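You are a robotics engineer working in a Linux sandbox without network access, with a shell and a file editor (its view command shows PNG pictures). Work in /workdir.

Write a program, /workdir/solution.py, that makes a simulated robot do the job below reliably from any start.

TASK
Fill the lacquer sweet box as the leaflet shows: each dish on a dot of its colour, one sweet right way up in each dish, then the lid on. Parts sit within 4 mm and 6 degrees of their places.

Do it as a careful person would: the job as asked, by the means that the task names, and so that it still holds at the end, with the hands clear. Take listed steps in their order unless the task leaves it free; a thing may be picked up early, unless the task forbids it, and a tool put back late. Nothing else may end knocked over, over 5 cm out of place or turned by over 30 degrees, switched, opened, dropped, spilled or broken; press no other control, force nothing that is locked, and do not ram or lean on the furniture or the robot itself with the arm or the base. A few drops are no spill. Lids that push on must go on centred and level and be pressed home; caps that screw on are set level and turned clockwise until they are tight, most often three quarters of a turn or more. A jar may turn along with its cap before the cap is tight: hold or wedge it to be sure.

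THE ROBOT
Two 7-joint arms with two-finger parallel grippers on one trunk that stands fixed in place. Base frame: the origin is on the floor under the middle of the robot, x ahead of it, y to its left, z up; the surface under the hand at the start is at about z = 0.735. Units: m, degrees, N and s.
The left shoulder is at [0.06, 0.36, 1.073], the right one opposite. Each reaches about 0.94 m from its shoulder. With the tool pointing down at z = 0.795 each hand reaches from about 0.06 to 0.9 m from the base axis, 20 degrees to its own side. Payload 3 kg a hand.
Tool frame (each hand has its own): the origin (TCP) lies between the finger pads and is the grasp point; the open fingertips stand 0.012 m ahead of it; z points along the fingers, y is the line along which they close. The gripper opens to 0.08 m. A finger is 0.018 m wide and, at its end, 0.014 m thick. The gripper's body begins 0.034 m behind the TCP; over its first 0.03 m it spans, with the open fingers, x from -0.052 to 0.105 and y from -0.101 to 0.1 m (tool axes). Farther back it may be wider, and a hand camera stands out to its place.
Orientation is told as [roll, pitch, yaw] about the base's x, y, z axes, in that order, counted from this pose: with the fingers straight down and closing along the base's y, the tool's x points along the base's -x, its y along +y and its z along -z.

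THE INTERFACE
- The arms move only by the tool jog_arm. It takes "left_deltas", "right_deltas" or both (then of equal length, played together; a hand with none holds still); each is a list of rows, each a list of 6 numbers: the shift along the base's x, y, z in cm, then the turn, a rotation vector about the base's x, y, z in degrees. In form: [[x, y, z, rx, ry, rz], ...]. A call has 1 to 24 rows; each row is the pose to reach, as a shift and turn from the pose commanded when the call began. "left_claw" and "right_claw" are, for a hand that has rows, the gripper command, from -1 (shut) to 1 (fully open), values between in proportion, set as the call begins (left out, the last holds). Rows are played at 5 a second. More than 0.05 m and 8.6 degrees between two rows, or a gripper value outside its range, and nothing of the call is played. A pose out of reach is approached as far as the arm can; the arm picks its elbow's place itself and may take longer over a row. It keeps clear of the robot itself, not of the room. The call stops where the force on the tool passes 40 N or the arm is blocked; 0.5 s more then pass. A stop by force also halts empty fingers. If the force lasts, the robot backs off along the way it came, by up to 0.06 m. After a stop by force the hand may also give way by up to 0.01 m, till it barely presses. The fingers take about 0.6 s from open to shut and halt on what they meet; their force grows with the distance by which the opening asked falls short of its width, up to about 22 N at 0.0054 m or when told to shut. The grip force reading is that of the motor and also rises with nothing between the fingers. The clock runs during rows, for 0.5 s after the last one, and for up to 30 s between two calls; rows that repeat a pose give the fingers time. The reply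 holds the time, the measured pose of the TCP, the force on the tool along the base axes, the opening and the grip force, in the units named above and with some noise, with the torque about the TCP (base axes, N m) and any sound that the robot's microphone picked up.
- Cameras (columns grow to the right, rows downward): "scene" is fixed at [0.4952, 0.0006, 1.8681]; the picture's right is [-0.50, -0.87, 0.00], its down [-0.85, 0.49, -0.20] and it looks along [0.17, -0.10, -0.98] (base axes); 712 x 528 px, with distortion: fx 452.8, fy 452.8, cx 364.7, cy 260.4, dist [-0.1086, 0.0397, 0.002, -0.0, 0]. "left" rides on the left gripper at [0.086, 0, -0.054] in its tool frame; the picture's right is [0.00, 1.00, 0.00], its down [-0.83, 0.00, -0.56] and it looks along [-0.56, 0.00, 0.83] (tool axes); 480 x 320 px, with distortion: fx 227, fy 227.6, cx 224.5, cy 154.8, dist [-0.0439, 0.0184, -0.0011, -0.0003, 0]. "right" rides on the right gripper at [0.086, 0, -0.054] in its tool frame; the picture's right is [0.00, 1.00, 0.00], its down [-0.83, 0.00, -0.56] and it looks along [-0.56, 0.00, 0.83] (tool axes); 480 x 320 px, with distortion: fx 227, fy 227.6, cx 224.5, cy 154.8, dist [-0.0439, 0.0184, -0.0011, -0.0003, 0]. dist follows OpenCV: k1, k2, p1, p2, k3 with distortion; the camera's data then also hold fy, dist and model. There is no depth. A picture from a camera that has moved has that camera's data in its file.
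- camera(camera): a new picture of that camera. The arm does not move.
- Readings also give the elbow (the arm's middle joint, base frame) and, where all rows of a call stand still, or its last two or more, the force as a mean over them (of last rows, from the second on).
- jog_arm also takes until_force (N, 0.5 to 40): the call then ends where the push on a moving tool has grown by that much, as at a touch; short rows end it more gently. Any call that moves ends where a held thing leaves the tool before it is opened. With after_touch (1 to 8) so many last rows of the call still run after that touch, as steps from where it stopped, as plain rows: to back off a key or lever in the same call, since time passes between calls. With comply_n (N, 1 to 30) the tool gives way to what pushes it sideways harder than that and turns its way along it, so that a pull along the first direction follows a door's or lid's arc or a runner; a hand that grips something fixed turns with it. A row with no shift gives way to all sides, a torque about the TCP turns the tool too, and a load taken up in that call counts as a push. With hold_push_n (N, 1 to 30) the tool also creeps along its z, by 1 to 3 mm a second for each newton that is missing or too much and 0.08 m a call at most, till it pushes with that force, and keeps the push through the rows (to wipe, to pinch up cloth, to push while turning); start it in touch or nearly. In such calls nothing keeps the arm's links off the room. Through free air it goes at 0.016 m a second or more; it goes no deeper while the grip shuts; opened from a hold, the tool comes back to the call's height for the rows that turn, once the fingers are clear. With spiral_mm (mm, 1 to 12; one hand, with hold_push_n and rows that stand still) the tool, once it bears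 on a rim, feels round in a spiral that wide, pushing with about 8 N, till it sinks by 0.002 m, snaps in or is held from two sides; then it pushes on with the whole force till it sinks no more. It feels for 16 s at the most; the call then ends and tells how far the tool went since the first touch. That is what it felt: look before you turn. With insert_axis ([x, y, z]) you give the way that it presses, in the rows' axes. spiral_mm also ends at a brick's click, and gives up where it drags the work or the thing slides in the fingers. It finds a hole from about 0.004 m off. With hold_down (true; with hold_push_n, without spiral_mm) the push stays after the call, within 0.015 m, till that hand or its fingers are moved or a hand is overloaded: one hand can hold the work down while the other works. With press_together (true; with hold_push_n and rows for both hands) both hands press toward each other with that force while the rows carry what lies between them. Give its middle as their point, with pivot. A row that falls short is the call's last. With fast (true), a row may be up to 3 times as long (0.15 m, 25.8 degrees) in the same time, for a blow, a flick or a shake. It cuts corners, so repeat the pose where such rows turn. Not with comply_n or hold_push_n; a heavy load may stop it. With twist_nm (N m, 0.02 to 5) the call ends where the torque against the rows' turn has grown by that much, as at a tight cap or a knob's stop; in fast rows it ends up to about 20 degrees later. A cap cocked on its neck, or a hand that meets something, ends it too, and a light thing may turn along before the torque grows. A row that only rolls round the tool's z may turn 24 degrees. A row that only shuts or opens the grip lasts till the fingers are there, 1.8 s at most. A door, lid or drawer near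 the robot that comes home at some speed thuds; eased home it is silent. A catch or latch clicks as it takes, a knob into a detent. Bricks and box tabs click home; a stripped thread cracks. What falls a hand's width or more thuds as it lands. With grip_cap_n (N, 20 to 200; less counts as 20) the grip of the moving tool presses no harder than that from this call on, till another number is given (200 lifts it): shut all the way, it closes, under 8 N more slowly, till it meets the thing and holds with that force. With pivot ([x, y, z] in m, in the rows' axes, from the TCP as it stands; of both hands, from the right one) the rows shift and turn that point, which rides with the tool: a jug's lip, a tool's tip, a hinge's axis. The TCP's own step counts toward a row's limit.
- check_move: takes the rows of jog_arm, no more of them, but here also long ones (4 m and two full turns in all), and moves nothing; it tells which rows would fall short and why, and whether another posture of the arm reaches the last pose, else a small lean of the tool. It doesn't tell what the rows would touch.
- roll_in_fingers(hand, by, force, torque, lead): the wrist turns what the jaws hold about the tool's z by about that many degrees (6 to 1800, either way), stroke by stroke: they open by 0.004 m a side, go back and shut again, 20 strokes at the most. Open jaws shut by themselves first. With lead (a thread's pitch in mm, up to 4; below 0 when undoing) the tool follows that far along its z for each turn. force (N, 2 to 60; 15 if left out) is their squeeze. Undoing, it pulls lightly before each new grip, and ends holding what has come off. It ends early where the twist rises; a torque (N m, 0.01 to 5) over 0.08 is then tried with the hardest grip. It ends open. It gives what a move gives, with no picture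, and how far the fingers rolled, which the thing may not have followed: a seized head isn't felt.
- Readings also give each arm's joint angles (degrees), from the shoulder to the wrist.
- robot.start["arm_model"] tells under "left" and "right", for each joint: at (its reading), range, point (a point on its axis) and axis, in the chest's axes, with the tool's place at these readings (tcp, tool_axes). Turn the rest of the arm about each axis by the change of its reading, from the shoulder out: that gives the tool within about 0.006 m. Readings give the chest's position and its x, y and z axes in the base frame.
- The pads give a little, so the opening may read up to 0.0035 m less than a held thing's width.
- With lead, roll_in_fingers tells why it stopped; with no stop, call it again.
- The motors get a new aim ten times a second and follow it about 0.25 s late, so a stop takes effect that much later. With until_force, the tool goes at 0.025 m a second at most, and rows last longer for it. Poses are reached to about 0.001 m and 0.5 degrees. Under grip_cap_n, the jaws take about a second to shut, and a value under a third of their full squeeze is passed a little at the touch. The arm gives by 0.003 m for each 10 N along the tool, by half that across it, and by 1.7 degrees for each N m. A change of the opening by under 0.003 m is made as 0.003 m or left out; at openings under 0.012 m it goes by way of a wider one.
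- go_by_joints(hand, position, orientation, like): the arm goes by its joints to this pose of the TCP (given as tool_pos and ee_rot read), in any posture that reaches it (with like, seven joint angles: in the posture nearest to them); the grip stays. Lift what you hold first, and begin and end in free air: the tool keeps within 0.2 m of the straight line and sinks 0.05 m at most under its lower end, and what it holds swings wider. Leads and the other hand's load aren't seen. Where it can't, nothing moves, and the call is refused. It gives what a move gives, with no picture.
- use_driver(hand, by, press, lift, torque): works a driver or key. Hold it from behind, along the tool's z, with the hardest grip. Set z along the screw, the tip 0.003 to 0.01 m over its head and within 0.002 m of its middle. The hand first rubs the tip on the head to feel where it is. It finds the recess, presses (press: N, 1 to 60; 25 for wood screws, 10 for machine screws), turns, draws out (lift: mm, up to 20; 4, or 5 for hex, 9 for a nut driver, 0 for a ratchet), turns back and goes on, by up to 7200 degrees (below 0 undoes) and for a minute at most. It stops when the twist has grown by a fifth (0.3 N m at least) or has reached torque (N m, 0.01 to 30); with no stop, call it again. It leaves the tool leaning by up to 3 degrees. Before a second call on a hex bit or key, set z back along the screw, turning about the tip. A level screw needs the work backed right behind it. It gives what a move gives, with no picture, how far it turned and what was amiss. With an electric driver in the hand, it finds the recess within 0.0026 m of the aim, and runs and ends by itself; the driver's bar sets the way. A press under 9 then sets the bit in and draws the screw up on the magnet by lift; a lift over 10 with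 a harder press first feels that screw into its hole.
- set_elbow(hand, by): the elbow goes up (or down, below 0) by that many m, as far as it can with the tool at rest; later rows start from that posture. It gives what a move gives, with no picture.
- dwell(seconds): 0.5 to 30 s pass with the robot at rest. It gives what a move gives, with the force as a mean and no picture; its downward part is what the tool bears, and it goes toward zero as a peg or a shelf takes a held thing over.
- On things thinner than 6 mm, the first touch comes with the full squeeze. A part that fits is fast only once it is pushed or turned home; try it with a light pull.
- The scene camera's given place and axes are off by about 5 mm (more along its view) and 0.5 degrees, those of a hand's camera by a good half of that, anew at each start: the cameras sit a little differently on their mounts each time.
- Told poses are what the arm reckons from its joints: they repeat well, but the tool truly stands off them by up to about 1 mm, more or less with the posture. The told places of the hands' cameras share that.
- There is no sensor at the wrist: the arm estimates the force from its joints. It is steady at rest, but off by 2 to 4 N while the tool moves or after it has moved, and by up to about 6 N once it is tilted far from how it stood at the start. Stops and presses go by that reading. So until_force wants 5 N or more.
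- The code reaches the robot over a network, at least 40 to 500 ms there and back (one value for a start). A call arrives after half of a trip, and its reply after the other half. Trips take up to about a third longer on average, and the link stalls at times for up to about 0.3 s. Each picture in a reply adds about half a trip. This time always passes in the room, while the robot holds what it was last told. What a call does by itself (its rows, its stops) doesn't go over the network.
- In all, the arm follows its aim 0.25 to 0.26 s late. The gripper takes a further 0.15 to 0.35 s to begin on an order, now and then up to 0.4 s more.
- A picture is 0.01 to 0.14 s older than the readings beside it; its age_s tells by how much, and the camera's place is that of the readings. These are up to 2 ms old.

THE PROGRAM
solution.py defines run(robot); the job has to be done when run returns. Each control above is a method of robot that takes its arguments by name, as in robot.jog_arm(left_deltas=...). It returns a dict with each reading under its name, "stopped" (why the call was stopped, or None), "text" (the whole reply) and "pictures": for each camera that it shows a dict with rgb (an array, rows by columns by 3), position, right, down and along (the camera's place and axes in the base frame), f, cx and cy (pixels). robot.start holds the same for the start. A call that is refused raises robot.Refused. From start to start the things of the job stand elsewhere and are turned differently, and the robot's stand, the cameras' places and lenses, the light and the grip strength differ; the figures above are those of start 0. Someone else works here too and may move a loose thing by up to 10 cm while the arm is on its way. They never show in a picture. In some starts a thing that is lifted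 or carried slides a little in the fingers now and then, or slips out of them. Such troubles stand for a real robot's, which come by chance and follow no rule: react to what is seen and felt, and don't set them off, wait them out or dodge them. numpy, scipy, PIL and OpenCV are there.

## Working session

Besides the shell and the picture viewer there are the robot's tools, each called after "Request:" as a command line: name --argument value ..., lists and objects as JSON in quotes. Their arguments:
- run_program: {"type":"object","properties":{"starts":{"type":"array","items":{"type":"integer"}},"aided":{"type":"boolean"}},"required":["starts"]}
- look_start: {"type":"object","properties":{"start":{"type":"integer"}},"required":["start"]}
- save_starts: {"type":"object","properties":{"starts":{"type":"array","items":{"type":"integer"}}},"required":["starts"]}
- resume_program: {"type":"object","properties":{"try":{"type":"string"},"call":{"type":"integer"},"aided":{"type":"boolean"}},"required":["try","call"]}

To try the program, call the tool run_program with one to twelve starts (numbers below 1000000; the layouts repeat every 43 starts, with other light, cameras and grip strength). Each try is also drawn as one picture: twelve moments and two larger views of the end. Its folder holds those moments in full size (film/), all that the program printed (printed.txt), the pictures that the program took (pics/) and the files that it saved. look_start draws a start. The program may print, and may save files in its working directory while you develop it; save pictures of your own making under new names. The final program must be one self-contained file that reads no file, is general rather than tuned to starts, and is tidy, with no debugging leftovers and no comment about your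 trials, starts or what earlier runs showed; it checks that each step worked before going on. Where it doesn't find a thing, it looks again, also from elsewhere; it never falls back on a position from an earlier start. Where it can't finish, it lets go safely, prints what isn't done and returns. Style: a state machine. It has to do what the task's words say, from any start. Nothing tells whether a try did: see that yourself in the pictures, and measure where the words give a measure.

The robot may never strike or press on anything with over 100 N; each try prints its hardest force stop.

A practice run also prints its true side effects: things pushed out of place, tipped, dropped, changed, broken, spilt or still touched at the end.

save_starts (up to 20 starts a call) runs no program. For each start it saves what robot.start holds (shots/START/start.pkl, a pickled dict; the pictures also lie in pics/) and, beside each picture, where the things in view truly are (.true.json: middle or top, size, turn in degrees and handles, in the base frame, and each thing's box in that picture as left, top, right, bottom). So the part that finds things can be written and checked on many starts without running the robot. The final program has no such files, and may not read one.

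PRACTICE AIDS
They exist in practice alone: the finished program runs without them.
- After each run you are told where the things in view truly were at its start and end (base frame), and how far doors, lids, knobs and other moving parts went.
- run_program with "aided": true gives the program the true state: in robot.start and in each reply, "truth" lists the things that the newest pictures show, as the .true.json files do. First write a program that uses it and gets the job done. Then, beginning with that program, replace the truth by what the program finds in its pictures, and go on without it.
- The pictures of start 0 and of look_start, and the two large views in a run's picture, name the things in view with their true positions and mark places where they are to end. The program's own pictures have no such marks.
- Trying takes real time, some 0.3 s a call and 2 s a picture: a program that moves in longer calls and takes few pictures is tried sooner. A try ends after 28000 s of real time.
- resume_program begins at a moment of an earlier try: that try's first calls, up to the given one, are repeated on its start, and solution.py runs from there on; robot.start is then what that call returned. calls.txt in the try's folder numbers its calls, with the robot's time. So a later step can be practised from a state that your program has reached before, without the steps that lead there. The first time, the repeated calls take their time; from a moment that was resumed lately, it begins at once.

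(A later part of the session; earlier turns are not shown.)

```bash
cd /workdir; cat src/p4.py
```

```text
# ---------------------------------------------------------------- the job

# The leaflet's order: the dishes by colour, then the sweets, then the lid.
STEPS = ([(colour, [k for k, dot in enumerate(DOTS) if dot[0] == colour]) for colour in DISHES]
         + [(FILLING[colour], [k for k, dot in enumerate(DOTS) if dot[0] == colour])
            for colour in ("pink", "green", "yellow")]
         + [("lid", [0])])
LID_TOP_Z = 0.798
RIB_HEIGHT = 0.007
TOLERANCE = 0.004
TOUCH = 6.5             # newtons that end a guarded move
FAINT_GRIP = 0.45       # newtons that empty fingers at rest don't read
NUDGE_DEPTHS = (0.0, 0.001, 0.002, 0.003)
NUDGE_GAIN = 1.2        # a sweet lags behind the fingertips
MOST_SETBACKS = 30


class Job:
    """The state machine. Each state is a method that returns the next state."""

    def __init__(self, robot):
        self.robot = robot
        readings = dict(robot.start)
        self.right, self.left = Arm(robot, "right", readings), Arm(robot, "left", readings)
        self.box = self.board = self.carry = None
        self.held = None        # place and axes of the held part in the tool's frame
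        self.loose = []         # the parts that are still to be put in
        self.leads = []         # points where a fallen sweet may lie
        self.steps = {kind: list(slots) for kind, slots in STEPS}
        self.done = set()       # (kind, slot) of the parts that are in place
        self.newest = None      # the last of them
        self.busy = None        # the arm that is over the board
        self.surveys = 0        # since the last step that worked
        self.tried = []         # poses of the tool, since then, that are better not taken again
        self.setbacks = 0

    def run(self):
        state = self.locate_box
        while state and self.setbacks < MOST_SETBACKS + 3:
            try:
                state = state()
            except self.robot.Refused as refusal:
                state = self.setback(f"a move was refused: {refusal}", self.let_go)
        for kind, slots in self.open_steps():
            print(f"not done: {len(slots)} x {kind}")

    def setback(self, reason, state, *tried):
        self.setbacks += 1
        self.tried += tried
        print(f"setback: {reason}")
        return state if self.setbacks < MOST_SETBACKS or state == self.let_go else self.finish

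    # ------------------------------------------------------------ what is known

    def goal(self, kind, slot):
        """The pose that a part is to have in the box."""
        if kind == "lid":
            return Thing(kind, at_height(self.box.top, LID_TOP_Z), self.box.axes)
        if kind in SWEETS:
            return standing(kind, self.box.to_base(DOTS[slot][1]), support=BOX_FLOOR_Z + DISH_FLOOR)
        return Thing(kind, self.box.to_base(SEATS[slot].top), self.box.axes @ SEATS[slot].axes)

    def open_steps(self):
        steps = [(kind, [k for k in slots if (kind, k) not in self.done]) for kind, slots in self.steps.items()]
        return [(kind, slots) for kind, slots in steps if slots]

    def next_step(self):
        return next(iter(self.open_steps()), (None, []))

    def filled(self):
        """The slots that hold a dish."""
        return [slot for kind, slot in self.done if kind in DISHES]

    def known(self):
        return self.loose + [self.goal(*part) for part in self.done]

    def room(self):
        seated = [self.goal(kind, slot) for kind, slot in self.done if kind in DISHES]
        return Room(self.board, [self.box, *self.loose, *seated], self.tried)

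    def use(self, arm):
        """Give one arm the room over the board."""
        other = self.left if arm is self.right else self.right
        if self.busy is not arm:
            other.park()
            self.busy = arm
        arm.lift_elbow()
        return arm

    def track_box(self, view):
        """Bring the box's pose up to date from a picture. False if it doesn't show there."""
        box = max((fit(self.box, [view], LEVEL, reaches, self.filled())
                   for reaches in ((8, 4, 2, 2), (24, 14, 8, 4, 2, 2))), key=lambda box: box.evidence)
        if box.match < 0.53 or box.evidence < 60:
            found = find_box(view, LEVEL if self.right.calibrated else LOOSE, self.filled(), self.box)
            if not found:
                return False
            box = found[0]
        self.box = box
        return True

    def overview(self, yaw=0.0):
        """A picture of the whole box."""
        arm = self.use(self.right)
        arm.travel(arm.within_reach(Pose(at_height(self.box.top, 0.93), yaw, -15)), 0.08)
        return arm.look()

    # ------------------------------------------------------------ looking

    def locate_box(self):
        pictures = self.robot.start["pictures"]
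        views = [] if self.box else [arm.view(pictures[arm.name]) for arm in (self.right, self.left)]
        lookouts = [(0.55, -0.2), (0.7, -0.1), (0.55, 0.1), (0.55, -0.5), (0.4, -0.2)]
        arm = self.use(self.right)
        while views or lookouts:
            if not views:
                arm.travel(Pose(at_height(lookouts.pop(0), 1.05), 0, -10), 0.08)
                views.append(arm.look())
            found = find_box(views.pop(0), LOOSE, self.filled(), self.box if self.done else None)
            if found:
                self.box = found[0]
                return self.survey if arm.calibrated else self.calibrate
        print("the box was not found")
        return self.finish

    def calibrate(self):
        """Find how the right camera sits on its mount, from pictures of the box all round."""
        arm, views = self.right, [self.overview()]
        if not self.track_box(views[0]):
            return self.setback("the box is not where it was", self.locate_box)
        box, mount = self.box, arm.mount
        for yaw, z in ((-70, 0.87), (0, 0.88), (85, 0.85), (160, 0.88)):
            arm.travel(arm.within_reach(Pose(at_height(box.top, z), yaw)))
            views.append(arm.look())
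            box, mount = fit(box, views, reaches=(16, 10, 6, 3), mount=mount)
        box, mount = fit(box, views, reaches=(3, 2, 2), mount=mount)
        if min(fit(box, [view], FIXED, (2,)).match for view in views) < 0.5:
            return self.setback("the pictures of the box don't agree", self.calibrate)
        self.box, arm.mount, arm.calibrated = box, mount, True
        return self.survey

    def survey(self):
        """List the parts that lie about and those that are in the box; each repeat looks from other places."""
        arm, views = self.use(self.right), []
        shift = 0.05 * heading(120.0 * self.surveys) * (self.surveys > 0)
        self.surveys += 1
        front = [(-0.17, y, -20) for y in (0.36, 0.12, -0.15, -0.42)]
        for x, y, pitch in front + [(-0.04, -0.36, -12), (-0.04, -0.02, -12), (-0.04, 0.22, -12), (-0.04, 0.34, 6)]:
            point = at_height(self.box.top + shift + [x, y, 0], 0.97)
            arm.travel(arm.within_reach(Pose(point, 0, pitch)), 0.08)
            views.append(arm.look())
        view = self.overview()
        kind, slots = self.next_step()
        lid = kind == "lid" and find_fallen_lid(views + [view], self.box)
        if lid:
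            self.loose, self.newest = [lid], ("lid", 0)
            return self.inspect if self.see_placed("lid", 0, view) else self.choose
        if not self.track_box(view):
            return self.setback("the box is not where it was", self.locate_box)
        if kind in DISHES:
            self.done |= {(kind, slot) for slot in slots if self.see_placed(kind, slot, view)}
        self.board = self.board or find_board(views, self.box.top)
        found, former = [], self.loose + ([self.carry.thing] if self.carry else [])
        for view in views:
            for thing in find_lid(view) + find_dishes(view) + find_sweets(view, self.board):
                steepness = unit(view.eye - thing.top)[2]
                size = 100 if thing.kind == "lid" else 1 if thing.kind in SWEETS else 5
                found.append(replace(thing, evidence=size * thing.evidence * steepness ** 2))
        self.loose = [thing for thing in confirmed(found, 0.0)
                      if self.box.outside(thing.middle) > 0.005 and self.board.outside(thing.middle) < 0.12
                      and self.board.to_own(thing.middle)[0] < BOARD_HALF[0] + 0.03]
        self.leads = []
        if kind in SWEETS:
            self.gather_leads(kind, len(slots), former, views)
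        return self.choose

    def gather_leads(self, kind, count, former, views):
        """A sweet in a new place may have fallen there, and so may one that is missing."""
        # seen from beneath, a persimmon looks like a mooncake
        strays = [thing for thing in self.loose if thing.kind in (kind, "mooncake")
                  and all(old.fallen or apart(thing.middle, old.middle) > 0.008 for old in former)]
        self.loose = [thing for thing in self.loose if thing not in strays]
        if strays or sum(thing.kind == kind for thing in self.loose) < count:
            views = views + [self.overview(yaw) for yaw in (0, 90, 170, -70)]
            self.leads = crossings(kind, views, self.known())[:4] + [stray.middle for stray in strays]

    def search(self):
        """Look from all round at a place where a fallen sweet may lie, and find how it lies."""
        arm, lead, views = self.use(self.right), self.leads.pop(0), []
        kind = self.next_step()[0]
        for yaw in arm.middle_yaw(lead) + np.array([-135, -45, 45, 135]):
            arm.travel(arm.within_reach(Pose(at_height(lead, 0.86), yaw)), 0.08)
            views.append(arm.look())
        fits = [fit_fallen(kind, point, views) for point in crossings(kind, views, self.known(), lead[2])
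                if apart(point, lead) < 0.06]
        for sweet in confirmed(fits, 0.5)[:1]:
            sweet.fallen = sweet.tilt > 12 or sweet.foot[2] > BOARD_Z + 0.005
            self.loose.append(sweet if sweet.fallen else standing(kind, sweet.middle, support=sweet.foot[2]))
        return self.choose

    def sight(self, arm, thing, views):
        """Find a loose part again in the newest picture, also if it was moved."""
        view = views[-1]
        if thing.fallen:
            return thing if fit(thing, [view], TUMBLED / 10, (3, 2)).match > 0.35 else None
        if thing.kind in SWEETS:
            slack = ROUND if arm.calibrated else ROUND + [0, 0, 0.005, 0, 0, 0]
            same = fit_sweet(thing.kind, mark_of(thing), [view], self.board, slack)
            there = same.match > 0.4 and sweet_kind(same, view) == thing.kind
        else:
            slack = LEVEL if arm.calibrated else UPRIGHT
            same = fit(thing, [view], slack, (10, 6, 3, 2) if arm.calibrated else (20, 12, 6, 3, 2))
            there = same.shown > 0.25 and same.match > (0.35 if apart(same.top, thing.top) < 0.002 else 0.6)
        found = ([same] if there else find_sweets(view, self.board, slack) if thing.kind in SWEETS
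                 else find_lid(view) if thing.kind == "lid" else find_dishes(view, [thing.kind], slack))
        others = [other for other in self.loose if other is not thing] + [self.box]
        found = [new for new in found if apart(new.top, thing.top) < 0.13
                 and all(other.outside(new.middle) > 0 for other in others)]
        seen = min(found, key=lambda new: apart(new.top, thing.top), default=None)
        if seen and seen.kind in SWEETS and len(views) > 1 and apart(seen.top, thing.top) < 0.012:
            return fit_sweet(seen.kind, mark_of(seen), views, self.board, slack)
        return seen

    def check_hand(self, view):
        """The held part as a picture shows it, or None if it doesn't show in the fingers."""
        kind = self.carry.thing.kind
        guess = Thing(kind, view.tcp + view.tool @ self.held[0], view.tool @ self.held[1])
        if kind in SWEETS:
            if self.carry.arm.reading("finger_force") > FAINT_GRIP:
                return guess
            held = fit(guess, [view], HANGING, (12, 8, 4, 2, 2))
            return guess if held.match > 0.55 and apart(held.top, guess.top) < 0.004 else None
        held = fit(guess, [view], GRIPPED)
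        for reaches in ((6, 4, 2, 2), (24, 16, 10, 6, 3, 2)):
            if held.match < 0.85:
                slid = fit(guess, [view], LOOSE, reaches)
                if slid.match > held.match + 0.15:
                    held = slid
                    self.held = ((held.top - view.tcp) @ view.tool, view.tool.T @ held.axes)
        return held if held.match > 0.35 else None

    def holding(self):
        """Whether the part is in the fingers. Where the grip on a sweet is too faint to tell, it is looked at."""
        arm, grip = self.carry.arm, self.carry.grip
        if self.carry.thing.kind in SWEETS:
            return arm.reading("finger_force") > FAINT_GRIP or self.check_hand(arm.look()) is not None
        return grip.holds[0] < arm.reading("opening") < grip.holds[1]

    def line_up(self):
        """Look at the held part and the box in one picture, and give the pose that puts it in.

        None if the part has left its place in the fingers, or the box its place on the board.
        """
        carry, view, before = self.carry, self.right.look(), self.box
        held = self.check_hand(view) if carry.thing.kind in SWEETS or self.holding() else None
        if held is None or (held.kind != "lid" and not self.track_box(view.without([held]))):
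            return None
        if held.kind in SWEETS and apart(self.box.top, before.top) < 0.003:
            self.box = before       # it has not moved, and the last picture showed more of it
        goal = self.goal(held.kind, carry.slot)
        return aim(self.right.pose, held, goal) if apart(goal.top, carry.goal.top) < 0.02 else None

    def see_placed(self, kind, slot, view):
        """Whether a picture shows a part in its place."""
        goal = self.goal(kind, slot)
        if kind == "lid":
            seen = fit(goal, [view], LOOSE, (8, 5, 3, 2))
            return seen.match > 0.4 and seen.tilt < 2 and np.linalg.norm(seen.top - goal.top) < TOLERANCE
        if kind in DISHES:
            seen = fit(goal, [view], SEATED, (3, 2), depth=0.003)
            return seen.match > 0.5 and apart(seen.top, goal.top) < TOLERANCE
        seen = replace(goal, top=top_in_dish(goal, view))
        return fit(seen, [view], ROUND, (4, 3, 2)).match > 0.4 and sweet_kind(seen, view) == kind

    # ------------------------------------------------------------ deciding

    def plan_direct(self, thing, slots, room):
        if thing.fallen or (thing.kind in SWEETS and is_aslant(thing, self.board)):
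            return None
        grip = grips_for(thing, self.board)[0]
        return cheapest(plan_carry(self.right, room, thing, grip, self.goal(thing.kind, slot), slot) for slot in slots)

    def choose(self):
        """Plan the next step of the leaflet; bring a part nearer first where that is needed."""
        kind, slots = self.next_step()
        if not slots:
            return self.finish
        room = self.room()
        things = sorted((t for t in self.loose if t.kind == kind), key=lambda t: apart(t.top, self.box.top))
        for sweet in (thing for thing in things if thing.fallen and kind in SWEETS):
            self.carry = plan_righting(self.right, room, sweet)
            return self.approach if self.carry else self.adopt
        if len(things) < len(slots) and self.leads:
            return self.search
        arms = [self.right, self.left]
        self.carry = cheapest(self.plan_direct(thing, slots, room) for thing in things)
        for thing in things:
            rest = Room(self.board, [other for other in room.things if other is not thing], self.tried)
            self.carry = self.carry or plan_relay(arms, room, thing, lambda moved: self.plan_direct(moved, slots, rest))
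        for dish in things if kind in DISHES else ():
            self.carry = self.carry or plan_drag(arms, room, dish)
        if self.carry:
            return self.approach
        if self.surveys > 3:
            return self.finish
        return self.setback(f"no {kind} part {'can be taken' if things else 'is in sight'}", self.survey)

    # ------------------------------------------------------------ handling

    def approach(self):
        """Come down over the part, looking again on the way."""
        carry = self.carry
        arm, thing, views = self.use(carry.arm), carry.thing, []
        planned, planned_pick = replace(thing), carry.pick
        for height, go in ((0.085, arm.travel), (0.035, arm.move)):
            if not go(carry.pick.shifted(height * UP), carry.grip.approach):
                return self.setback("the hand met something on its way", self.survey)
            views.append(arm.look())
            seen = self.sight(arm, thing, views)
            if seen is None:
                return self.setback(f"the {thing.kind} part is not where it was", self.survey, carry.pick)
            changed = (seen.kind != planned.kind or apart(seen.top, planned.top) > 0.012
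                       or abs(wrap(yaw_of(seen) - yaw_of(planned))) > 10
                       or (len(views) > 1 and abs(seen.tilt - planned.tilt) > 15))
            if not arm.calibrated and not changed:
                seen.top[2] = thing.top[2]
            thing.kind, thing.top, thing.axes = seen.kind, seen.top, seen.axes
            if changed:
                return self.setback(f"the {thing.kind} part lies otherwise than thought", self.choose, planned_pick)
        return self.grasp

    def grasp(self):
        carry = self.carry
        arm, thing, grip, pick = carry.arm, carry.thing, carry.grip, carry.pick
        arm.move(pick.shifted(0.025 * UP), touch=TOUCH)
        arm.move(pick, step=0.004, touch=TOUCH)
        if arm.pose.point[2] > pick.point[2] + 0.003:
            arm.rise(TRAVEL_Z)
            return self.setback(f"the fingers met something at the {thing.kind} part", self.choose, pick)
        if grip.name == "hook":
            return self.drag
        arm.grip(grip.closed, gently=thing.kind in SWEETS)
        pose = arm.pose
        self.held = ((thing.top - at_height(pick.point, pose.point[2])) @ pick.axes, pick.axes.T @ thing.axes)
        self.loose.remove(thing)
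        self.newest = (thing.kind, carry.slot)
        if not ((thing.kind in SWEETS or self.holding()) and arm.rise(TRAVEL_Z) and self.holding()):
            return self.setback(f"the {thing.kind} part is not in the fingers", self.let_go, pick)
        if carry.slot is None:
            return self.set_down
        return self.drop_sweet if thing.kind in SWEETS else self.put_lid if thing.kind == "lid" else self.seat_dish

    def release(self):
        arm, grip = self.carry.arm, self.carry.grip
        arm.grip(min(grip.approach, RELEASE_OPENING))
        self.held = None
        arm.rise(TRAVEL_Z)

    def drag(self):
        """Draw the dish along the board; the next approach tells where it came to stand."""
        carry = self.carry
        way = unit(carry.place.point - carry.pick.point)
        carry.arm.move(carry.place.shifted(HOOK_PLAY * way), step=0.005, touch=TOUCH)
        carry.arm.move(carry.arm.pose.shifted(-HOOK_PLAY / 2 * way), step=0.005)
        carry.arm.rise(TRAVEL_Z)
        carry.thing.top = carry.goal.top
        return self.choose

    def set_down(self):
        """Put a part down on the board, to be taken afresh."""
        carry = self.carry
        if not (carry.arm.travel(carry.place.shifted(0.02 * UP)) and self.holding()):
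            return self.setback(f"the {carry.thing.kind} part left the fingers", self.let_go)
        carry.arm.move(carry.place.shifted(0.001 * UP), step=0.003, touch=TOUCH)
        self.release()
        if carry.thing.fallen:
            self.leads.insert(0, carry.goal.middle)
            look = self.search if carry.thing.kind in SWEETS else self.survey
            return self.setback(f"a fallen {carry.thing.kind} had to be picked up", look)
        self.loose.append(standing(carry.goal.kind, carry.goal.top, yaw_of(carry.goal)))
        if carry.thing.kind in SWEETS:
            self.tried.append(carry.place)      # the grip may have flattened it along this line
        return self.choose

    def seat_dish(self):
        """Lower the dish between the ribs by sight; where it rests on one, feel for the way in."""
        arm, seated = self.right, self.carry.place
        for attempt in range(5):
            seated = arm.travel(seated.shifted(0.053 * UP)) and self.line_up()
            if not seated:
                return self.setback("the dish and the box don't show together", self.let_go, self.carry.place)
            arm.move(seated.shifted(0.048 * UP))
            for height, step in ((0.016, 0.006), (0.009, 0.002), (0.001, 0.0013)):
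                if not arm.move(seated.shifted(height * UP), step=step, touch=TOUCH):
                    break
            if abs(arm.pose.point[2] - seated.point[2] - RIB_HEIGHT) < RIB_HEIGHT / 2 and self.holding():
                arm.wiggle(0.0024, 0.0018)
                arm.move(arm.pose.at(seated.point[2] + 0.001), step=0.0013, touch=TOUCH)
            if arm.pose.point[2] - seated.point[2] < RIB_HEIGHT / 2:
                self.release()
                return self.inspect
        return self.setback("the dish does not go down", self.let_go, seated)

    def drop_sweet(self):
        """Let the sweet down into its dish from just over the rim."""
        arm = self.right
        pose = arm.travel(self.carry.place.shifted(0.038 * UP)) and self.line_up()
        if not pose:
            return self.setback("the sweet and the box don't show together", self.let_go, self.carry.place)
        lowest = over_rim(pose)
        arm.move(pose.shifted(-0.005 * UP))
        for height, step in ((0.008, 0.006), (0.0, 0.003)):
            if not arm.move(lowest.shifted(height * UP), step=step, touch=TOUCH):
                break
        if arm.pose.point[2] > lowest.point[2] + 0.004:
            return self.setback("the sweet does not go down", self.let_go, pose)
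        self.release()
        return self.inspect

    def put_lid(self):
        arm = self.right
        seated = arm.travel(self.carry.place.shifted(0.033 * UP)) and self.line_up()
        if not seated:
            return self.setback("the lid does not show in the hand", self.let_go)
        arm.move(seated.shifted(0.028 * UP))
        arm.move(seated.shifted(0.016 * UP), step=0.004, touch=TOUCH)
        arm.move(seated.shifted(-0.003 * UP), step=0.002, touch=10)
        if arm.pose.point[2] > seated.point[2] + 0.003:
            return self.setback("the lid does not go down", self.let_go)
        self.release()
        return self.inspect

    def inspect(self):
        """Check from above that the new part is in its place, and that the others still are."""
        new = self.newest
        self.done.add(new)
        doubtful = {new} if new[0] == "lid" else set(self.done)
        for yaw in (0, 60, -60, 120):
            view = self.overview(yaw)
            if new[0] == "lid" or self.track_box(view):
                doubtful = {part for part in doubtful if not self.see_placed(*part, view)}
            if not doubtful:
                self.surveys, self.tried = 0, []
                return self.centre_sweet if new[0] in SWEETS else self.choose
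        self.done -= doubtful
        return self.setback(f"not in place: {sorted(doubtful)}", self.survey)

    def centre_sweet(self):
        """Where the new sweet lies off its place, set the shut fingertips lightly on it and draw it there."""
        arm = self.right
        for press in (*NUDGE_DEPTHS, None):
            view = self.overview()
            if not self.track_box(view):
                return self.setback("the box is not where it was", self.locate_box)
            goal = self.goal(*self.newest)
            top = top_in_dish(goal, view)
            off = apart(top, goal.top)
            if off < 0.6 * TOLERANCE or press is None:
                break
            pose = plan_nudge(arm, self.room(), top - press * UP)
            if pose and arm.travel(pose.shifted(0.03 * UP), 0.0):
                if arm.move(pose.shifted(0.008 * UP), step=0.004, touch=TOUCH):
                    arm.move(pose, step=0.002, touch=TOUCH)
                arm.move(arm.pose.shifted(NUDGE_GAIN * (goal.top - top)), step=0.001, touch=2 * TOUCH)
        if off > TOLERANCE:
            print(f"not done: a {goal.kind} lies {1000 * off:.0f} mm off the middle of its dish")
        return self.choose

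    def adopt(self):
        """Leave a sweet that fell right way up into a dish; if that was meant for another kind, the two swap."""
        sweet = next(thing for thing in self.loose if thing.fallen)
        self.loose.remove(sweet)
        kind = sweet.kind
        slot = min(range(len(DOTS)), key=lambda slot: apart(self.goal(kind, slot).top, sweet.middle))
        if not (sweet.tilt < 50 and all((other, slot) not in self.done for other in SWEETS)
                and apart(self.goal(kind, slot).top, sweet.middle) < 0.02
                and self.see_placed(kind, slot, self.overview())):
            again = self.search if self.leads else self.survey if self.surveys < 3 else self.finish
            return self.setback(f"a fallen {kind} cannot be taken", again)
        if slot not in self.steps[kind]:
            spare = self.next_step()[1][0]
            for other in SWEETS:
                self.steps[other] = [{slot: spare, spare: slot}.get(k, k) for k in self.steps[other]]
            print(f"not as the leaflet shows: a {kind} fell into a {DOTS[slot][0]} dish and cannot be taken out")
        self.newest = (kind, slot)
        return self.inspect

    def let_go(self):
        """Empty the hand where the part was taken; if it seems empty, just high enough to clear the part."""
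        if self.held is not None:
            arm, pick = self.carry.arm, self.carry.pick
            height = 0.001 if self.holding() else 0.03
            arm.travel(pick.shifted((height + 0.02) * UP))
            arm.move(pick.shifted(height * UP), step=0.003, touch=TOUCH)
            self.release()
        return self.survey if self.setbacks < MOST_SETBACKS else self.finish

    def finish(self):
        for arm in (self.left, self.right):
            arm.park()
        return None


def run(robot):
    Job(robot).run()
```

```bash
cd /workdir; cat src/p1.py src/p2.py
```

```text
"""Fill the lacquer sweet box: seven dishes, one sweet in each, then the lid.

Units are metres and degrees, in the base frame. The pose of a thing is that of
the middle of its top face; a fan dish's x axis points to its wide side.
"""
from copy import copy
from dataclasses import dataclass, field, replace
from itertools import product

import cv2
import numpy as np
from scipy.spatial.transform import Rotation

# ---------------------------------------------------------------- the things

TABLE_Z = 0.735
BOARD_Z = 0.747
SWEET_Z = 0.759                     # the middle of a sweet on the board
BOX_FLOOR_Z = 0.753
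DISH_FLOOR = 0.003
DOT_RADIUS, DOT_RING, DOT_DEPTH = 0.0122, 0.0679, 0.0393
FAN_RING = 0.0647                   # from the box's middle to a seated fan dish's
SEAT_DEPTH = 0.012                  # from the box's rim down to a seated dish's
BOARD_HALF = np.array([0.17, 0.45])

DISHES = ("yellow", "pink", "green")
SWEETS = ("mooncake", "pastry", "persimmon")
FILLING = {"pink": "mooncake", "green": "pastry", "yellow": "persimmon"}

HEIGHT = {"board": 0.012, "box": 0.046, "lid": 0.016, "yellow": 0.028, "pink": 0.028,
          "green": 0.028, "mooncake": 0.024, "pastry": 0.025, "persimmon": 0.021}
RADIUS = {"mooncake": 0.0214, "pastry": 0.0219, "persimmon": 0.022}
# Radii of a sweet's upper and lower edge.
ROUNDING = {"mooncake": (0.005, 0.0037), "pastry": (0.0135, 0.0087), "persimmon": (0.01, 0.0087)}
TAPER = {"box": 0.0, "lid": -0.0023, "yellow": 0.0018, "pink": 0.0018, "green": 0.0018}
SYMMETRY = {"board": 180, "box": 120, "lid": 60, "yellow": 60, "pink": 360, "green": 360}
UP = np.array([0.0, 0.0, 1.0])


def heading(angle):
    """Level unit vectors at these angles from the x axis."""
    a = np.radians(angle)
    return np.stack([np.cos(a), np.sin(a), np.zeros_like(a)], -1)


def about(axis, angle):
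    return Rotation.from_euler(axis, angle, degrees=True).as_matrix()


def turned(vector):
    return Rotation.from_rotvec(vector).as_matrix()


def wrap(angle, period=360.0, middle=0.0):
    return (angle - middle + period / 2) % period - period / 2 + middle


def unit(v):
    return v / (np.linalg.norm(v, axis=-1, keepdims=True) + 1e-12)


def apart(a, b):
    """Level distance between two points."""
    return float(np.hypot(a[0] - b[0], a[1] - b[1]))


def at_height(point, z):
    return np.array([point[0], point[1], z])


class Polygon:
    """A convex outline, given by the direction and the distance of each side."""

    def __init__(self, angles, distances, wall=0.0):
        self.angles = np.array(angles, float)
        self.normals = heading(self.angles)
        self.distances = np.array(distances, float)
        self.wall = wall

    def corners(self, inset=0.0, z=0.0):
        """Corner k is where side k begins."""
        n, d = self.normals[:, :2], self.distances - inset
        return np.array([[*np.linalg.solve([n[k - 1], n[k]], [d[k - 1], d[k]]), z]
                         for k in range(len(d))])

    def outside(self, points):
        """How far the points lie beyond the outline; negative within it."""
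        return (points @ self.normals.T - self.distances).max(-1)


SIX = np.arange(6) * 60.0
FLOWERS = 0.062 * heading(SIX)      # painted on the lid
FAN = Polygon([0, 120, 180, 240], [0.03215, 0.03155, 0.03215, 0.03155], 0.00265)
SHAPE = {"pink": FAN, "green": FAN,
         "yellow": Polygon(SIX, [0.0304] * 6, 0.0026),
         "box": Polygon(SIX, [0.10255] * 6, 0.0047),
         "lid": Polygon(SIX, [0.1072] * 6),
         "board": Polygon([0, 90, 180, 270], np.tile(BOARD_HALF, 2))}


@dataclass(eq=False)
class Thing:
    kind: str
    top: np.ndarray
    axes: np.ndarray = field(default_factory=lambda: np.eye(3))
    match: float = 0.0      # share of the outline in view that a picture confirmed
    shown: float = 0.0      # share of the outline that was in view
    evidence: float = 0.0   # number of outline points confirmed
    fallen: bool = False    # a part that has come to lie amiss

    @property
    def yaw(self):
        return float(np.degrees(np.arctan2(self.axes[1, 0], self.axes[0, 0])))

    @property
    def tilt(self):
        return float(np.degrees(np.arccos(np.clip(self.axes[2, 2], -1.0, 1.0))))

    @property
    def middle(self):
        return self.top - self.axes[:, 2] * HEIGHT[self.kind] / 2

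    @property
    def foot(self):
        return self.top - self.axes[:, 2] * HEIGHT[self.kind]

    def to_base(self, points):
        return self.top + np.asarray(points) @ self.axes.T

    def to_own(self, points):
        return (np.asarray(points) - self.top) @ self.axes

    def outside(self, points):
        """Level distance of the points from the thing; negative over it."""
        points = np.asarray(points)
        if self.kind in SWEETS:
            return np.linalg.norm((points - self.middle)[..., :2], axis=-1) - RADIUS[self.kind]
        return SHAPE[self.kind].outside((points - self.top) @ about("z", self.yaw))

    def hull(self):
        """Points whose convex hull holds the thing."""
        ring = (RADIUS[self.kind] * heading(np.arange(0, 360, 30)) if self.kind in SWEETS
                else SHAPE[self.kind].corners())
        return self.to_base(np.vstack([ring, ring - UP * HEIGHT[self.kind]]))


def standing(kind, point, yaw=0.0, support=BOARD_Z):
    return Thing(kind, at_height(point, support + HEIGHT[kind]), about("z", yaw))


# Colour and place of the dot in each slot of the box, whose x axis points to a green one.
DOTS = [("yellow", np.zeros(3))] + [(("green", "pink")[k % 2], DOT_RING * heading(SIX[k])) for k in range(6)]
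# The seated dishes, in the box's frame.
SEATS = [Thing(colour, at_height(place * FAN_RING / DOT_RING, -SEAT_DEPTH), about("z", SIX[slot - 1]))
         for slot, (colour, place) in enumerate(DOTS)]


# ---------------------------------------------------------------- pictures

# A picture is split into three planes: tint (green against magenta, blind to
# wood, white and black), warmth (red against blue, blind to shade) and light.
TINT, WARMTH, LIGHT = np.eye(3)
ANY_CONTRAST = np.zeros(3)
COLOUR = {"yellow": TINT, "green": TINT, "pink": -TINT, "box": -TINT, "lid": -TINT}


class View:
    """A hand camera's picture with the pose of the tool that carried it."""

    def __init__(self, picture, tcp, tool, opening, mount):
        rgb = np.asarray(picture["rgb"], np.float32)
        red, green, blue = rgb[..., 0], rgb[..., 1], rgb[..., 2]
        total = red + green + blue
        self.planes = np.dstack([green - 0.55 * red - 0.45 * blue,
                                 200 * (red - blue) / (total + 30), total / 10])
        self.focus = np.array([picture["f"], picture.get("fy", picture["f"])])
        self.centre = np.array([picture["cx"], picture["cy"]])
        self.distortion = picture.get("dist", [0.0] * 5)[:4]
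        self.tcp, self.tool = tcp, tool
        self.set_mount(*mount)
        self.clear = np.ones(total.shape, np.float32)
        for side in (-1, 1):
            pad = product((-0.012, 0.012), (-0.003, 0.018), (-0.012, 0.016))
            shank = [*product((-0.012, 0.012), (-0.003, 0.018), (-0.006,)),
                     *product((-0.016, 0.016), (0.012, 0.055), (-0.045,))]
            for block in (list(pad), shank):
                self.hide(tcp + ((np.array(block) + [0, opening / 2, 0]) * [1, side, 1]) @ tool.T)

    def set_mount(self, place, axes):
        self.eye, self.axes = self.tcp + self.tool @ place, self.tool @ axes

    def project(self, points):
        q = (points - self.eye) @ self.axes
        xy = np.clip(q[..., :2] / np.maximum(q[..., 2:], 1e-3), -2.5, 2.5)
        x, y = xy[..., 0], xy[..., 1]
        k1, k2, p1, p2 = self.distortion
        r = x * x + y * y
        gain = 1 + k1 * r + k2 * r * r
        bent = np.stack([x * gain + 2 * p1 * x * y + p2 * (r + 2 * x * x),
                         y * gain + 2 * p2 * x * y + p1 * (r + 2 * y * y)], -1)
        return bent * self.focus + self.centre

    def hide(self, points):
        """Leave out the part of the picture that lies behind these points' hull."""
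        cv2.fillConvexPoly(self.clear, cv2.convexHull(self.project(points).astype(np.int32)), 0)

    def without(self, things):
        """This picture, less what these things cover."""
        view = copy(self)
        view.clear = self.clear.copy()
        for thing in things:
            view.hide(thing.hull())
        return view

    def read(self, pixels):
        """The planes at a grid of pixels, and whether each pixel is in plain view."""
        u, v = np.moveaxis(pixels.astype(np.float32), -1, 0)
        return (cv2.remap(self.planes, u, v, cv2.INTER_LINEAR),
                cv2.remap(self.clear, u, v, cv2.INTER_LINEAR) > 0.99)

    def find_edges(self, points, along, outward, colour, reach):
        """Look across each outline point for the step in colour that belongs to it."""
        pixels = self.project(points)
        tangent = unit(self.project(points + 2e-4 * along) - pixels)
        normal = tangent[:, ::-1] * [1, -1]
        normal *= np.sign(((self.project(points + 2e-4 * outward) - pixels) * normal).sum(1))[:, None]
        offsets = np.arange(-reach - 2, reach + 2.1, 0.5)
        lines = pixels[:, None] + offsets[:, None] * normal[:, None]
        profile, clear = self.read(lines)
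        for side in (-1, 1):
            profile += self.read(lines + side * tangent[:, None])[0]
        steps = (profile[:, :-2] - profile[:, 2:]) / 3
        strength = np.where(colour.any(1)[:, None], (steps * colour[:, None]).sum(2),
                            np.linalg.norm(steps, axis=2))
        strength = cv2.GaussianBlur(strength, (7, 1), 1.0)
        offsets = offsets[1:-1]
        nearness = 1 - 0.3 * (offsets / (reach + 1)) ** 2
        best = np.argmax((strength * nearness)[:, 2:-2], 1) + 2
        before, peak, after = (strength[np.arange(len(best)), best + k] for k in (-1, 0, 1))
        shift = offsets[best] + 0.25 * (before - after) / np.minimum(before - 2 * peak + after, -1e-6)
        clear = clear.all(1)
        found = clear & (peak > 2.0) & (peak >= before) & (peak >= after)
        return pixels + shift[:, None] * normal, normal, found, clear


# An outline is an array of rows: point, direction along the edge, direction out
# of the coloured side, and the colour of that side.

def line(start, end, outward, colour, spacing):
    count = max(4, int(np.linalg.norm(end - start) / spacing))
    points = start + np.linspace(0.08, 0.92, count)[:, None] * (end - start)
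    return np.hstack([points, np.tile([*unit(end - start), *outward, *colour], (count, 1))])


def circle(middle, radius, colour, count=20):
    angles = np.arange(count) * 360 / count
    return np.hstack([middle + radius * heading(angles), heading(angles + 90), heading(angles),
                      np.tile(colour, (count, 1))])


def walls_outline(kind, eye):
    shape, colour, height = SHAPE[kind], COLOUR[kind], HEIGHT[kind]
    spacing = 0.002 if kind in DISHES else 0.004
    rim, inner = shape.corners(), shape.corners(shape.wall)
    foot = shape.corners(TAPER[kind], -height)
    slope = (shape.normals @ eye - shape.distances) / max(eye[2], 0.01)
    hidden = slope < TAPER[kind] / height + 0.02
    rows = []
    for k, normal in enumerate(shape.normals):
        j = (k + 1) % len(rim)
        if shape.wall:
            rows.append(line(inner[k], inner[j], -normal, colour, spacing))
        if hidden[k]:
            rows.append(line(rim[k], rim[j], normal, colour, spacing))
        elif slope[k] > 0.3 and kind != "box":
            rows.append(line(foot[k], foot[j], normal, colour, spacing))
            for corner, other, neighbour in ((k, j, k - 1), (j, k, j)):
                if hidden[neighbour]:
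                    rows.append(line(foot[corner], rim[corner], unit(rim[corner] - rim[other]),
                                     colour, spacing))
    return rows


def across(sight, count):
    """A ring of unit vectors square to a line of sight."""
    toward = unit(sight)
    first = unit(np.cross(toward, [1.0, 0.01, 0.0]))
    return heading(np.arange(count) * 360 / count) @ [first, np.cross(toward, first), toward]


def sweet_outline(kind, eye):
    radius, half = RADIUS[kind], HEIGHT[kind] / 2
    sight = eye + half * UP
    toward, round_about = unit(sight), across(sight, 48)
    outward = unit(round_about + toward * radius / np.linalg.norm(sight))
    rounding = np.where(outward[:, 2:] > 0, *ROUNDING[kind])
    points = ((radius - rounding) * unit(outward * [1, 1, 0]) + rounding * outward
              + ((half - rounding) * np.sign(outward[:, 2:]) - half) * UP)
    colour = ANY_CONTRAST if kind == "pastry" else WARMTH - 0.5 * TINT
    rows = [np.hstack([points, np.cross(toward, round_about), outward, np.tile(colour, (48, 1))])]
    if kind == "pastry" and toward[2] > 0.3:
        rows.append(circle(0.0006 * UP, 0.0046, -TINT, 32))
    return rows


def contents_outline(eye, filled):
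    """The box's dots, or in the filled slots the dishes' rims, as far as an eye sees them."""
    rows = []
    for slot, (seat, (colour, place)) in enumerate(zip(SEATS, DOTS)):
        if slot in filled:
            shape = SHAPE[colour]
            corners = seat.to_base(shape.corners(shape.wall))
            rows += [line(corners[k], corners[(k + 1) % len(corners)], -seat.axes @ normal, COLOUR[colour], 0.004)
                     for k, normal in enumerate(shape.normals)]
        else:
            rows.append(circle(place - DOT_DEPTH * UP, DOT_RADIUS, COLOUR[colour]))
    rows = np.vstack(rows)
    points = rows[:, :3]
    rays = (eye - points) / (eye - points)[:, 2:]
    seen = SHAPE["box"].outside(points - rays * points[:, 2:]) < -SHAPE["box"].wall
    for slot in filled:
        seen &= (points[:, 2] > -DOT_DEPTH) | (SEATS[slot].outside(points + rays * (DOT_DEPTH - SEAT_DEPTH)) > 0)
    return rows[seen]


def outline(kind, eye, filled=()):
    """The edges that a thing shows to an eye, in the thing's own frame."""
    if kind in SWEETS:
        return np.vstack(sweet_outline(kind, eye))
    if kind == "board":
        corners = SHAPE[kind].corners()
        return np.vstack([line(corners[k], corners[(k + 1) % 4], normal, WARMTH, 0.01)
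                          for k, normal in enumerate(SHAPE[kind].normals)])
    rows = walls_outline(kind, eye)
    if kind == "lid":
        rows += [circle(np.zeros(3), 0.0968, TINT, 72), circle(np.zeros(3), 0.0948, -TINT, 72)]
        rows += [circle(flower, 0.0043, TINT, 10) for flower in FLOWERS]
    if kind == "box":
        rows.append(contents_outline(eye, filled))
    return np.vstack(rows)


# How far a fit may move a pose: x, y, z, and the turns about them in radians.
LEVEL = np.array([0.05, 0.05, 0.0, 0.0, 0.0, 0.5])
LOOSE = np.array([0.05, 0.05, 0.01, 0.15, 0.15, 0.5])
UPRIGHT = np.array([0.05, 0.05, 0.005, 0.0, 0.0, 0.5])
ROUND = np.array([0.05, 0.05, 0.0003, 0.0, 0.0, 0.0])
SEATED = np.array([0.001, 0.001, 0.0, 0.0, 0.0, 0.02])
GRIPPED = np.array([0.003, 0.003, 0.0003, 0.0, 0.0, 0.05])
< truncated lines 350-373 >
... edge) * normal).sum(1)
                               for view, points, edge, normal in pairs]) + x[12]

    x = np.zeros(13)
    for reach in reaches:
        guess, pairs, in_view, total = posed(x)[0], [], 0, 0
        for view in views:
            rows = outline(thing.kind, guess.to_own(view.eye), filled)
            rows = rows[rows[:, 2] > -depth]
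            edge, normal, found, clear = view.find_edges(
                guess.to_base(rows[:, :3]), rows[:, 3:6] @ guess.axes.T,
                rows[:, 6:9] @ guess.axes.T, rows[:, 9:], reach)
            pairs.append((view, rows[found, :3], edge[found], normal[found]))
            in_view, total = in_view + clear.sum(), total + len(rows)
        for _ in range(4):
            miss = misses(x)
            slopes = np.stack([(misses(x + 1e-6 * np.eye(13)[k]) - miss) / 1e-6 for k in free], 1)
            weighted = slopes.T / (1 + (miss / max(0.5, reach / 3)) ** 2)
            prior = slack[free] ** -2.0
            x[free] -= np.linalg.solve(weighted @ slopes + np.diag(prior), weighted @ miss + prior * x[free])
    miss = misses(x)
    result, new_mount = posed(x)
    result.match = float((np.abs(miss) < (1.6 if thing.kind in SWEETS else 1.0)).sum() / max(in_view, 1))
    result.shown = in_view / total
    result.evidence = result.match * in_view
    return (result, new_mount) if mount else result


# ---------------------------------------------------------------- finding things

class Plan:
    """Pictures laid onto a level plane, as a map of square cells."""

    def __init__(self, views, middle, half, z, cell):
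        self.cell = cell
        x, y = (middle[k] + np.arange(-half[k], half[k], cell) for k in (0, 1))
        self.points = np.stack([*np.meshgrid(x, y, indexing="ij"), np.full((len(x), len(y)), z)], -1)
        self.planes = np.zeros(self.points.shape, np.float32)
        self.clear = np.zeros(self.points.shape[:2], bool)
        for view in views:
            planes, clear = view.read(view.project(self.points))
            self.planes[clear] = planes[clear]
            self.clear |= clear
        self.tint, self.warmth, self.light = np.moveaxis(self.planes, -1, 0)

    def stencil(self, half):
        """Offsets of the cells of a square stencil from its middle."""
        steps = np.arange(-int(half / self.cell), int(half / self.cell) + 1) * self.cell
        return np.stack([*np.meshgrid(steps, steps, indexing="ij"), np.zeros((len(steps),) * 2)], -1)

    def contrast(self, values, plus, minus):
        """Mean of the values under one mask less their mean under another, at each cell."""
        kernel = (plus / plus.sum() - minus / minus.sum()).astype(np.float32)
        return cv2.filter2D((values * self.clear).astype(np.float32), -1, kernel,
                            borderType=cv2.BORDER_CONSTANT)

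    def peaks(self, score, least, spacing, most):
        score = score.copy()
        for _ in range(most):
            cell = np.unravel_index(np.argmax(score), score.shape)
            if score[cell] < least:
                return
            yield cell
            score[np.linalg.norm(self.points - self.points[cell], axis=-1) < spacing] = -np.inf

    def match_shape(self, kind, values, plus, minus, yaws, least, most):
        """Poses where the values are high in one band round the outline and low in another."""
        shape = SHAPE[kind]
        size = np.linalg.norm(shape.corners(), axis=1).max()
        offsets = self.stencil(size + max(minus[1], 0) + self.cell)
        scores = []
        for yaw in yaws:
            beyond = shape.outside(offsets @ about("z", yaw))
            scores.append(self.contrast(values, *((beyond >= low) & (beyond <= high)
                                                  for low, high in (plus, minus))))
        scores = np.array(scores)
        return [Thing(kind, self.points[cell], about("z", yaws[scores[:, cell[0], cell[1]].argmax()]))
                for cell in self.peaks(scores.max(0), least, 0.7 * size, most)]


def confirmed(things, least):
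    """The things that their pictures bear out, best first, one to a place."""
    kept = []
    for thing in sorted(things, key=lambda t: -t.evidence):
        if (thing.match > least and thing.shown > 0.45
                and all(other.outside(thing.middle) > 0.008 for other in kept)):
            kept.append(thing)
    return kept


def search_plan(view, z, cell):
    """A plan of the part of a level plane that a picture shows best."""
    ahead = view.axes[:, 2] * (z - view.eye[2]) / min(view.axes[2, 2], -0.3)
    half = np.clip(1.1 * np.linalg.norm(ahead), 0.18, 0.45)
    return Plan([view], view.eye + ahead, (half, half), z, cell)


def find_box(view, slack, filled, former=None):
    """The box by its red rim; its former pose, or else its dots, tell which way round it is."""
    plan = search_plan(view, BOARD_Z + HEIGHT["box"], 0.003)
    guesses = plan.match_shape("box", np.clip(-plan.tint / 30, 0, 1), (-0.005, 0.0), (-0.02, -0.01),
                               np.arange(-30, 30, 4.0), 0.2, 2)
    fits = []
    for guess in guesses:
        rim = fit(guess, [view], reaches=(8, 5, 3), depth=0.003)
        yaws = (wrap(rim.yaw, 60, former.yaw),) if former else (rim.yaw, rim.yaw + 60)
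        fits += [fit(standing("box", rim.top, yaw), [view], slack, filled=filled) for yaw in yaws]
    return [standing("box", box.top, box.yaw) for box in confirmed(fits, 0.4)[:1]]


def lid_guesses(view, support):
    plan = search_plan(view, support + HEIGHT["lid"], 0.004)
    return plan.match_shape("lid", np.clip(-plan.tint / 25, 0, 1), (-0.04, 0.0), (0.008, 0.02),
                            np.arange(-30, 30, 5.0), 0.35, 2)


def find_lid(view):
    return confirmed([fit(guess, [view], reaches=(12, 8, 4, 2, 2)) for guess in lid_guesses(view, BOARD_Z)], 0.38)[:1]


def find_fallen_lid(views, box):
    """The lid where it lies on the box or leans on it, or None."""
    fits = [fit(guess, [view], LOOSE, (20, 14, 8, 4, 2, 2)) for view in views for rise in (0.02, 0.04)
            for guess in lid_guesses(view, BOARD_Z + rise) if box.outside(guess.top) < 0.13]
    for lid in confirmed(fits, 0.45)[:1]:
        lid = fit(lid, views, LOOSE, (4, 3, 2))
        return replace(lid, fallen=True) if lid.foot[2] > BOARD_Z + 0.008 else None
    return None


def find_board(views, near):
    plan = Plan(views, near, (0.45, 0.75), BOARD_Z, 0.01)
    guess = plan.match_shape("board", np.clip(plan.warmth / 20, 0, 1), (-0.03, 0.0), (0.005, 0.03),
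                             np.arange(-30, 31, 2.0), -np.inf, 1)[0]
    return fit(guess, views, reaches=(14, 8, 4, 3))


def find_dishes(view, kinds=DISHES, slack=LEVEL, support=BOARD_Z):
    plan = search_plan(view, support + HEIGHT["pink"], 0.002)
    guesses = []
    for kind in kinds:
        values = np.clip(plan.planes @ COLOUR[kind] / 16, -0.3, 1)
        guesses += plan.match_shape(kind, values, (-0.003, 0.0), (-0.011, -0.006),
                                    np.arange(0, SYMMETRY[kind], 6.0), 0.15, 6)
    fits = [fit(guess, [view], slack) for guess in guesses]
    return confirmed([dish for dish in fits if dish.shown > 0.65], 0.55)


def sweet_kind(sweet, view):
    """Tell by its colours which sweet, if any, lies in this one's place."""
    disc = np.sqrt(np.linspace(0.01, 1, 16))[:, None, None] * across(view.eye - sweet.middle, 32)
    planes, clear = view.read(view.project(sweet.middle + 0.016 * disc))
    if clear.mean() < 0.8:
        return None
    tint, warmth, light = planes[clear].T
    hue = tint / (light + 3)
    if 6 < np.median(warmth) < 36 and -0.1 < np.median(hue) < 0.35 and np.percentile(hue, 2) < -0.3:
        return "pastry"
    if np.median(warmth) > 42 and -0.8 < np.median(hue) < -0.1:
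        # a persimmon's calyx is a dull spot on its top
        steps = np.linspace(-0.007, 0.007, 15)
        top = view.read(view.project(sweet.to_base(np.dstack(np.meshgrid(steps, steps, 0.0)))))[0]
        dullest = cv2.blur(top[..., 1] * (top[..., 2] + 3), (5, 5))[2:-2, 2:-2].min()
        return "persimmon" if dullest < 0.6 * np.median(warmth * (light + 3)) else "mooncake"
    return None


def top_in_dish(goal, view):
    """The middle of a sweet's top near its goal: a pastry's dot, a persimmon's calyx, a mooncake's face."""
    plan = Plan([view], goal.top, (0.045, 0.045), goal.top[2], 0.0005)
    orange = plan.warmth * (plan.light + 3)
    values, inner, edge, outer = {"pastry": (-plan.tint, 0.0, 0.0046, 0.008),
                                  "persimmon": (-orange, 0.0, 0.009, 0.014),
                                  "mooncake": (orange, 0.018, 0.0208, 0.024)}[goal.kind]
    radius = np.linalg.norm(plan.stencil(outer), axis=-1)
    score = plan.contrast(values, (radius >= inner) & (radius < edge), (radius >= edge) & (radius < outer))
    score[np.linalg.norm(plan.points - goal.top, axis=-1) > 0.018] = -np.inf
    return plan.points[np.unravel_index(score.argmax(), score.shape)]


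def resting_poses(kind, point, board):
    """How a sweet may lie near a point: on the board, aslant on its edge, or on the table."""
    shape = SHAPE["board"]
    beyond = shape.normals @ board.to_own(point) - shape.distances
    overhang, outward = beyond.max(), board.axes @ shape.normals[beyond.argmax()]
    poses = []
    if overhang < 0.012:
        poses.append(standing(kind, point))
    if -0.004 < overhang < 0.03:
        axes = turned(np.cross(UP, outward) * np.arctan2(0.007, np.clip(overhang, 0.009, 0.019)))
        middle = at_height(point, TABLE_Z + 0.007 + HEIGHT[kind] / 2)
        poses.append(Thing(kind, middle + axes[:, 2] * HEIGHT[kind] / 2, axes))
    if overhang > 0.012:
        poses.append(standing(kind, point, support=TABLE_Z))
    return poses


def mark_of(sweet):
    """The point that a sweet is found by: a pastry's red dot, or else its middle."""
    return sweet.top if sweet.kind == "pastry" else sweet.middle


def fit_sweet(kind, point, views, board, slack=ROUND):
    """The sweet whose mark shows at this point in the last picture."""
    fits, eye = [], views[-1].eye
    for pose in resting_poses(kind, point, board):
        mark = mark_of(pose)
        pose.top += eye + (point - eye) * (mark[2] - eye[2]) / (point[2] - eye[2]) - mark
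        fits.append(fit(pose, views, slack, (10, 6, 3, 2)))

    def merit(sweet):
        overhang = board.outside(sweet.middle)
        low, high = ((0.003, 0.022) if sweet.tilt > 5 else
                     (-1.0, 0.003) if sweet.top[2] - HEIGHT[kind] > TABLE_Z + 0.006 else (0.017, 1.0))
        return sweet.match - 50 * max(low - overhang, overhang - high, 0.0)

    return max(fits, key=merit)


def steep_peaks(view, plan, score, least):
    points = [plan.points[cell] for cell in plan.peaks(score, least, 0.035, 12)]
    return [point for point in points if apart(point, view.eye) < 1.25 * (view.eye[2] - point[2])]


def lumps(kind, view, z=SWEET_Z):
    """Where lumps of a sweet's colour show: orange, or for a pastry a cream that is paler than the wood."""
    plan = search_plan(view, z, 0.002)
    hue = plan.tint / (plan.light + 3)
    values = np.clip((plan.warmth - 12 * hue - 42) / 12, 0, 1) * (hue > -0.9) * (hue < 0.1)
    wood = plan.clear & (np.abs(plan.warmth - 36) < 14) & (np.abs(hue) < 0.3)
    if kind == "pastry" and wood.any():
        values = np.exp(-((plan.warmth - np.median(plan.warmth[wood]) + 10) / 8) ** 2
                        - ((cv2.blur(hue, (3, 3)) - np.median(hue[wood]) - 0.12) / 0.08) ** 2)
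    radius = np.linalg.norm(plan.stencil(0.038), axis=-1)
    return steep_peaks(view, plan, plan.contrast(values, radius < 0.02, (radius > 0.03) & (radius < 0.038)), 0.25)


def red_dots(view):
    plan = search_plan(view, BOARD_Z + HEIGHT["pastry"], 0.0015)
    radius = np.linalg.norm(plan.stencil(0.015), axis=-1)
    ring = (radius > 0.009) & (radius < 0.015)
    red = np.clip(-plan.tint / (plan.light + 3), 0, 1)
    score = plan.contrast(red, radius < 0.004, ring) - 4 * cv2.filter2D(red, -1, ring.astype(np.float32) / ring.sum())
    return steep_peaks(view, plan, score, 0.3)


def find_sweets(view, board, slack=ROUND):
    found = []
    for guess, points in (("persimmon", lumps("persimmon", view)), ("pastry", red_dots(view))):
        for point in points:
            sweet = fit_sweet(guess, point, [view], board, slack)
            kind = sweet_kind(sweet, view)
            if kind == "mooncake" and guess == "persimmon":
                found.append(fit_sweet(kind, sweet.middle, [view], board, slack))
            elif kind == guess:
                found.append(sweet)
    return confirmed(found, 0.45)


def crossings(kind, views, things, z=SWEET_Z):
    """Points where several pictures agree on a lump that no known sweet or flower on the lid explains, best first."""
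    known = [thing.middle for thing in things if thing.kind in SWEETS]
    known += [flower for thing in things if thing.kind == "lid" for flower in thing.to_base(FLOWERS)]
    rays = [(view.eye, unit(point - view.eye)) for view in views for point in lumps(kind, view, z)]
    rays = [(eye, way) for eye, way in rays
            if all(np.linalg.norm(np.cross(point - eye, way)) > 0.014 for point in known)]
    if not rays:
        return []
    eyes, ways = map(np.array, zip(*rays))
    heights = np.arange(TABLE_Z + 0.012, 0.82, 0.002)[:, None, None]
    points = (eyes + ways * (heights - eyes[:, 2:]) / ways[:, 2:]).reshape(-1, 3)
    misses = np.linalg.norm(np.cross(points[:, None] - eyes, ways), axis=-1)
    votes = np.exp(-(misses / 0.008) ** 2).sum(1)
    kept = []
    for point in points[np.argsort(-votes)][:(votes > 1.5).sum()]:
        if all(apart(point, other) > 0.04 for other in kept):
            kept.append(point)
    return kept


def pattern(sweet, views):
    """Positive where a sweet's top shows a pattern, negative where it is bare, zero where it doesn't show."""
    axis = sweet.axes[:, 2]
    view = max(views, key=lambda view: unit(view.eye - sweet.top) @ axis)
    upslope = unit(UP - axis[2] * axis + [1e-6, 0, 0])
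    grid = np.dstack(np.meshgrid(np.arange(-4, 12), np.arange(-11, 12))) / 1000
    light = np.log(view.read(view.project(sweet.top + grid @ [upslope, np.cross(axis, upslope)]))[0][..., 2] + 3)
    detail = np.abs(cv2.GaussianBlur(light, (0, 0), 0.8) - cv2.GaussianBlur(light, (0, 0), 2.5)).mean()
    return (detail - 0.02) * (unit(view.eye - sweet.top) @ axis > 0.25)


def fit_fallen(kind, middle, views):
    """The sweet that lies at this point, whichever way up."""
    tilts = [np.eye(3)] + [about("z", yaw) @ about("y", tilt) for tilt in (45, 85) for yaw in range(0, 360, 30)]
    fits = [fit(Thing(kind, middle + HEIGHT[kind] / 2 * axes[:, 2], axes), views, TUMBLED, (10, 6, 4, 3, 2))
            for axes in tilts]
    sweet = max(fits, key=lambda sweet: sweet.evidence)
    flipped = replace(sweet, top=sweet.foot, axes=sweet.axes @ about("x", 180))
    return fit(max(sweet, flipped, key=lambda sweet: pattern(sweet, views)), views, TUMBLED, (6, 4, 3, 2))
```

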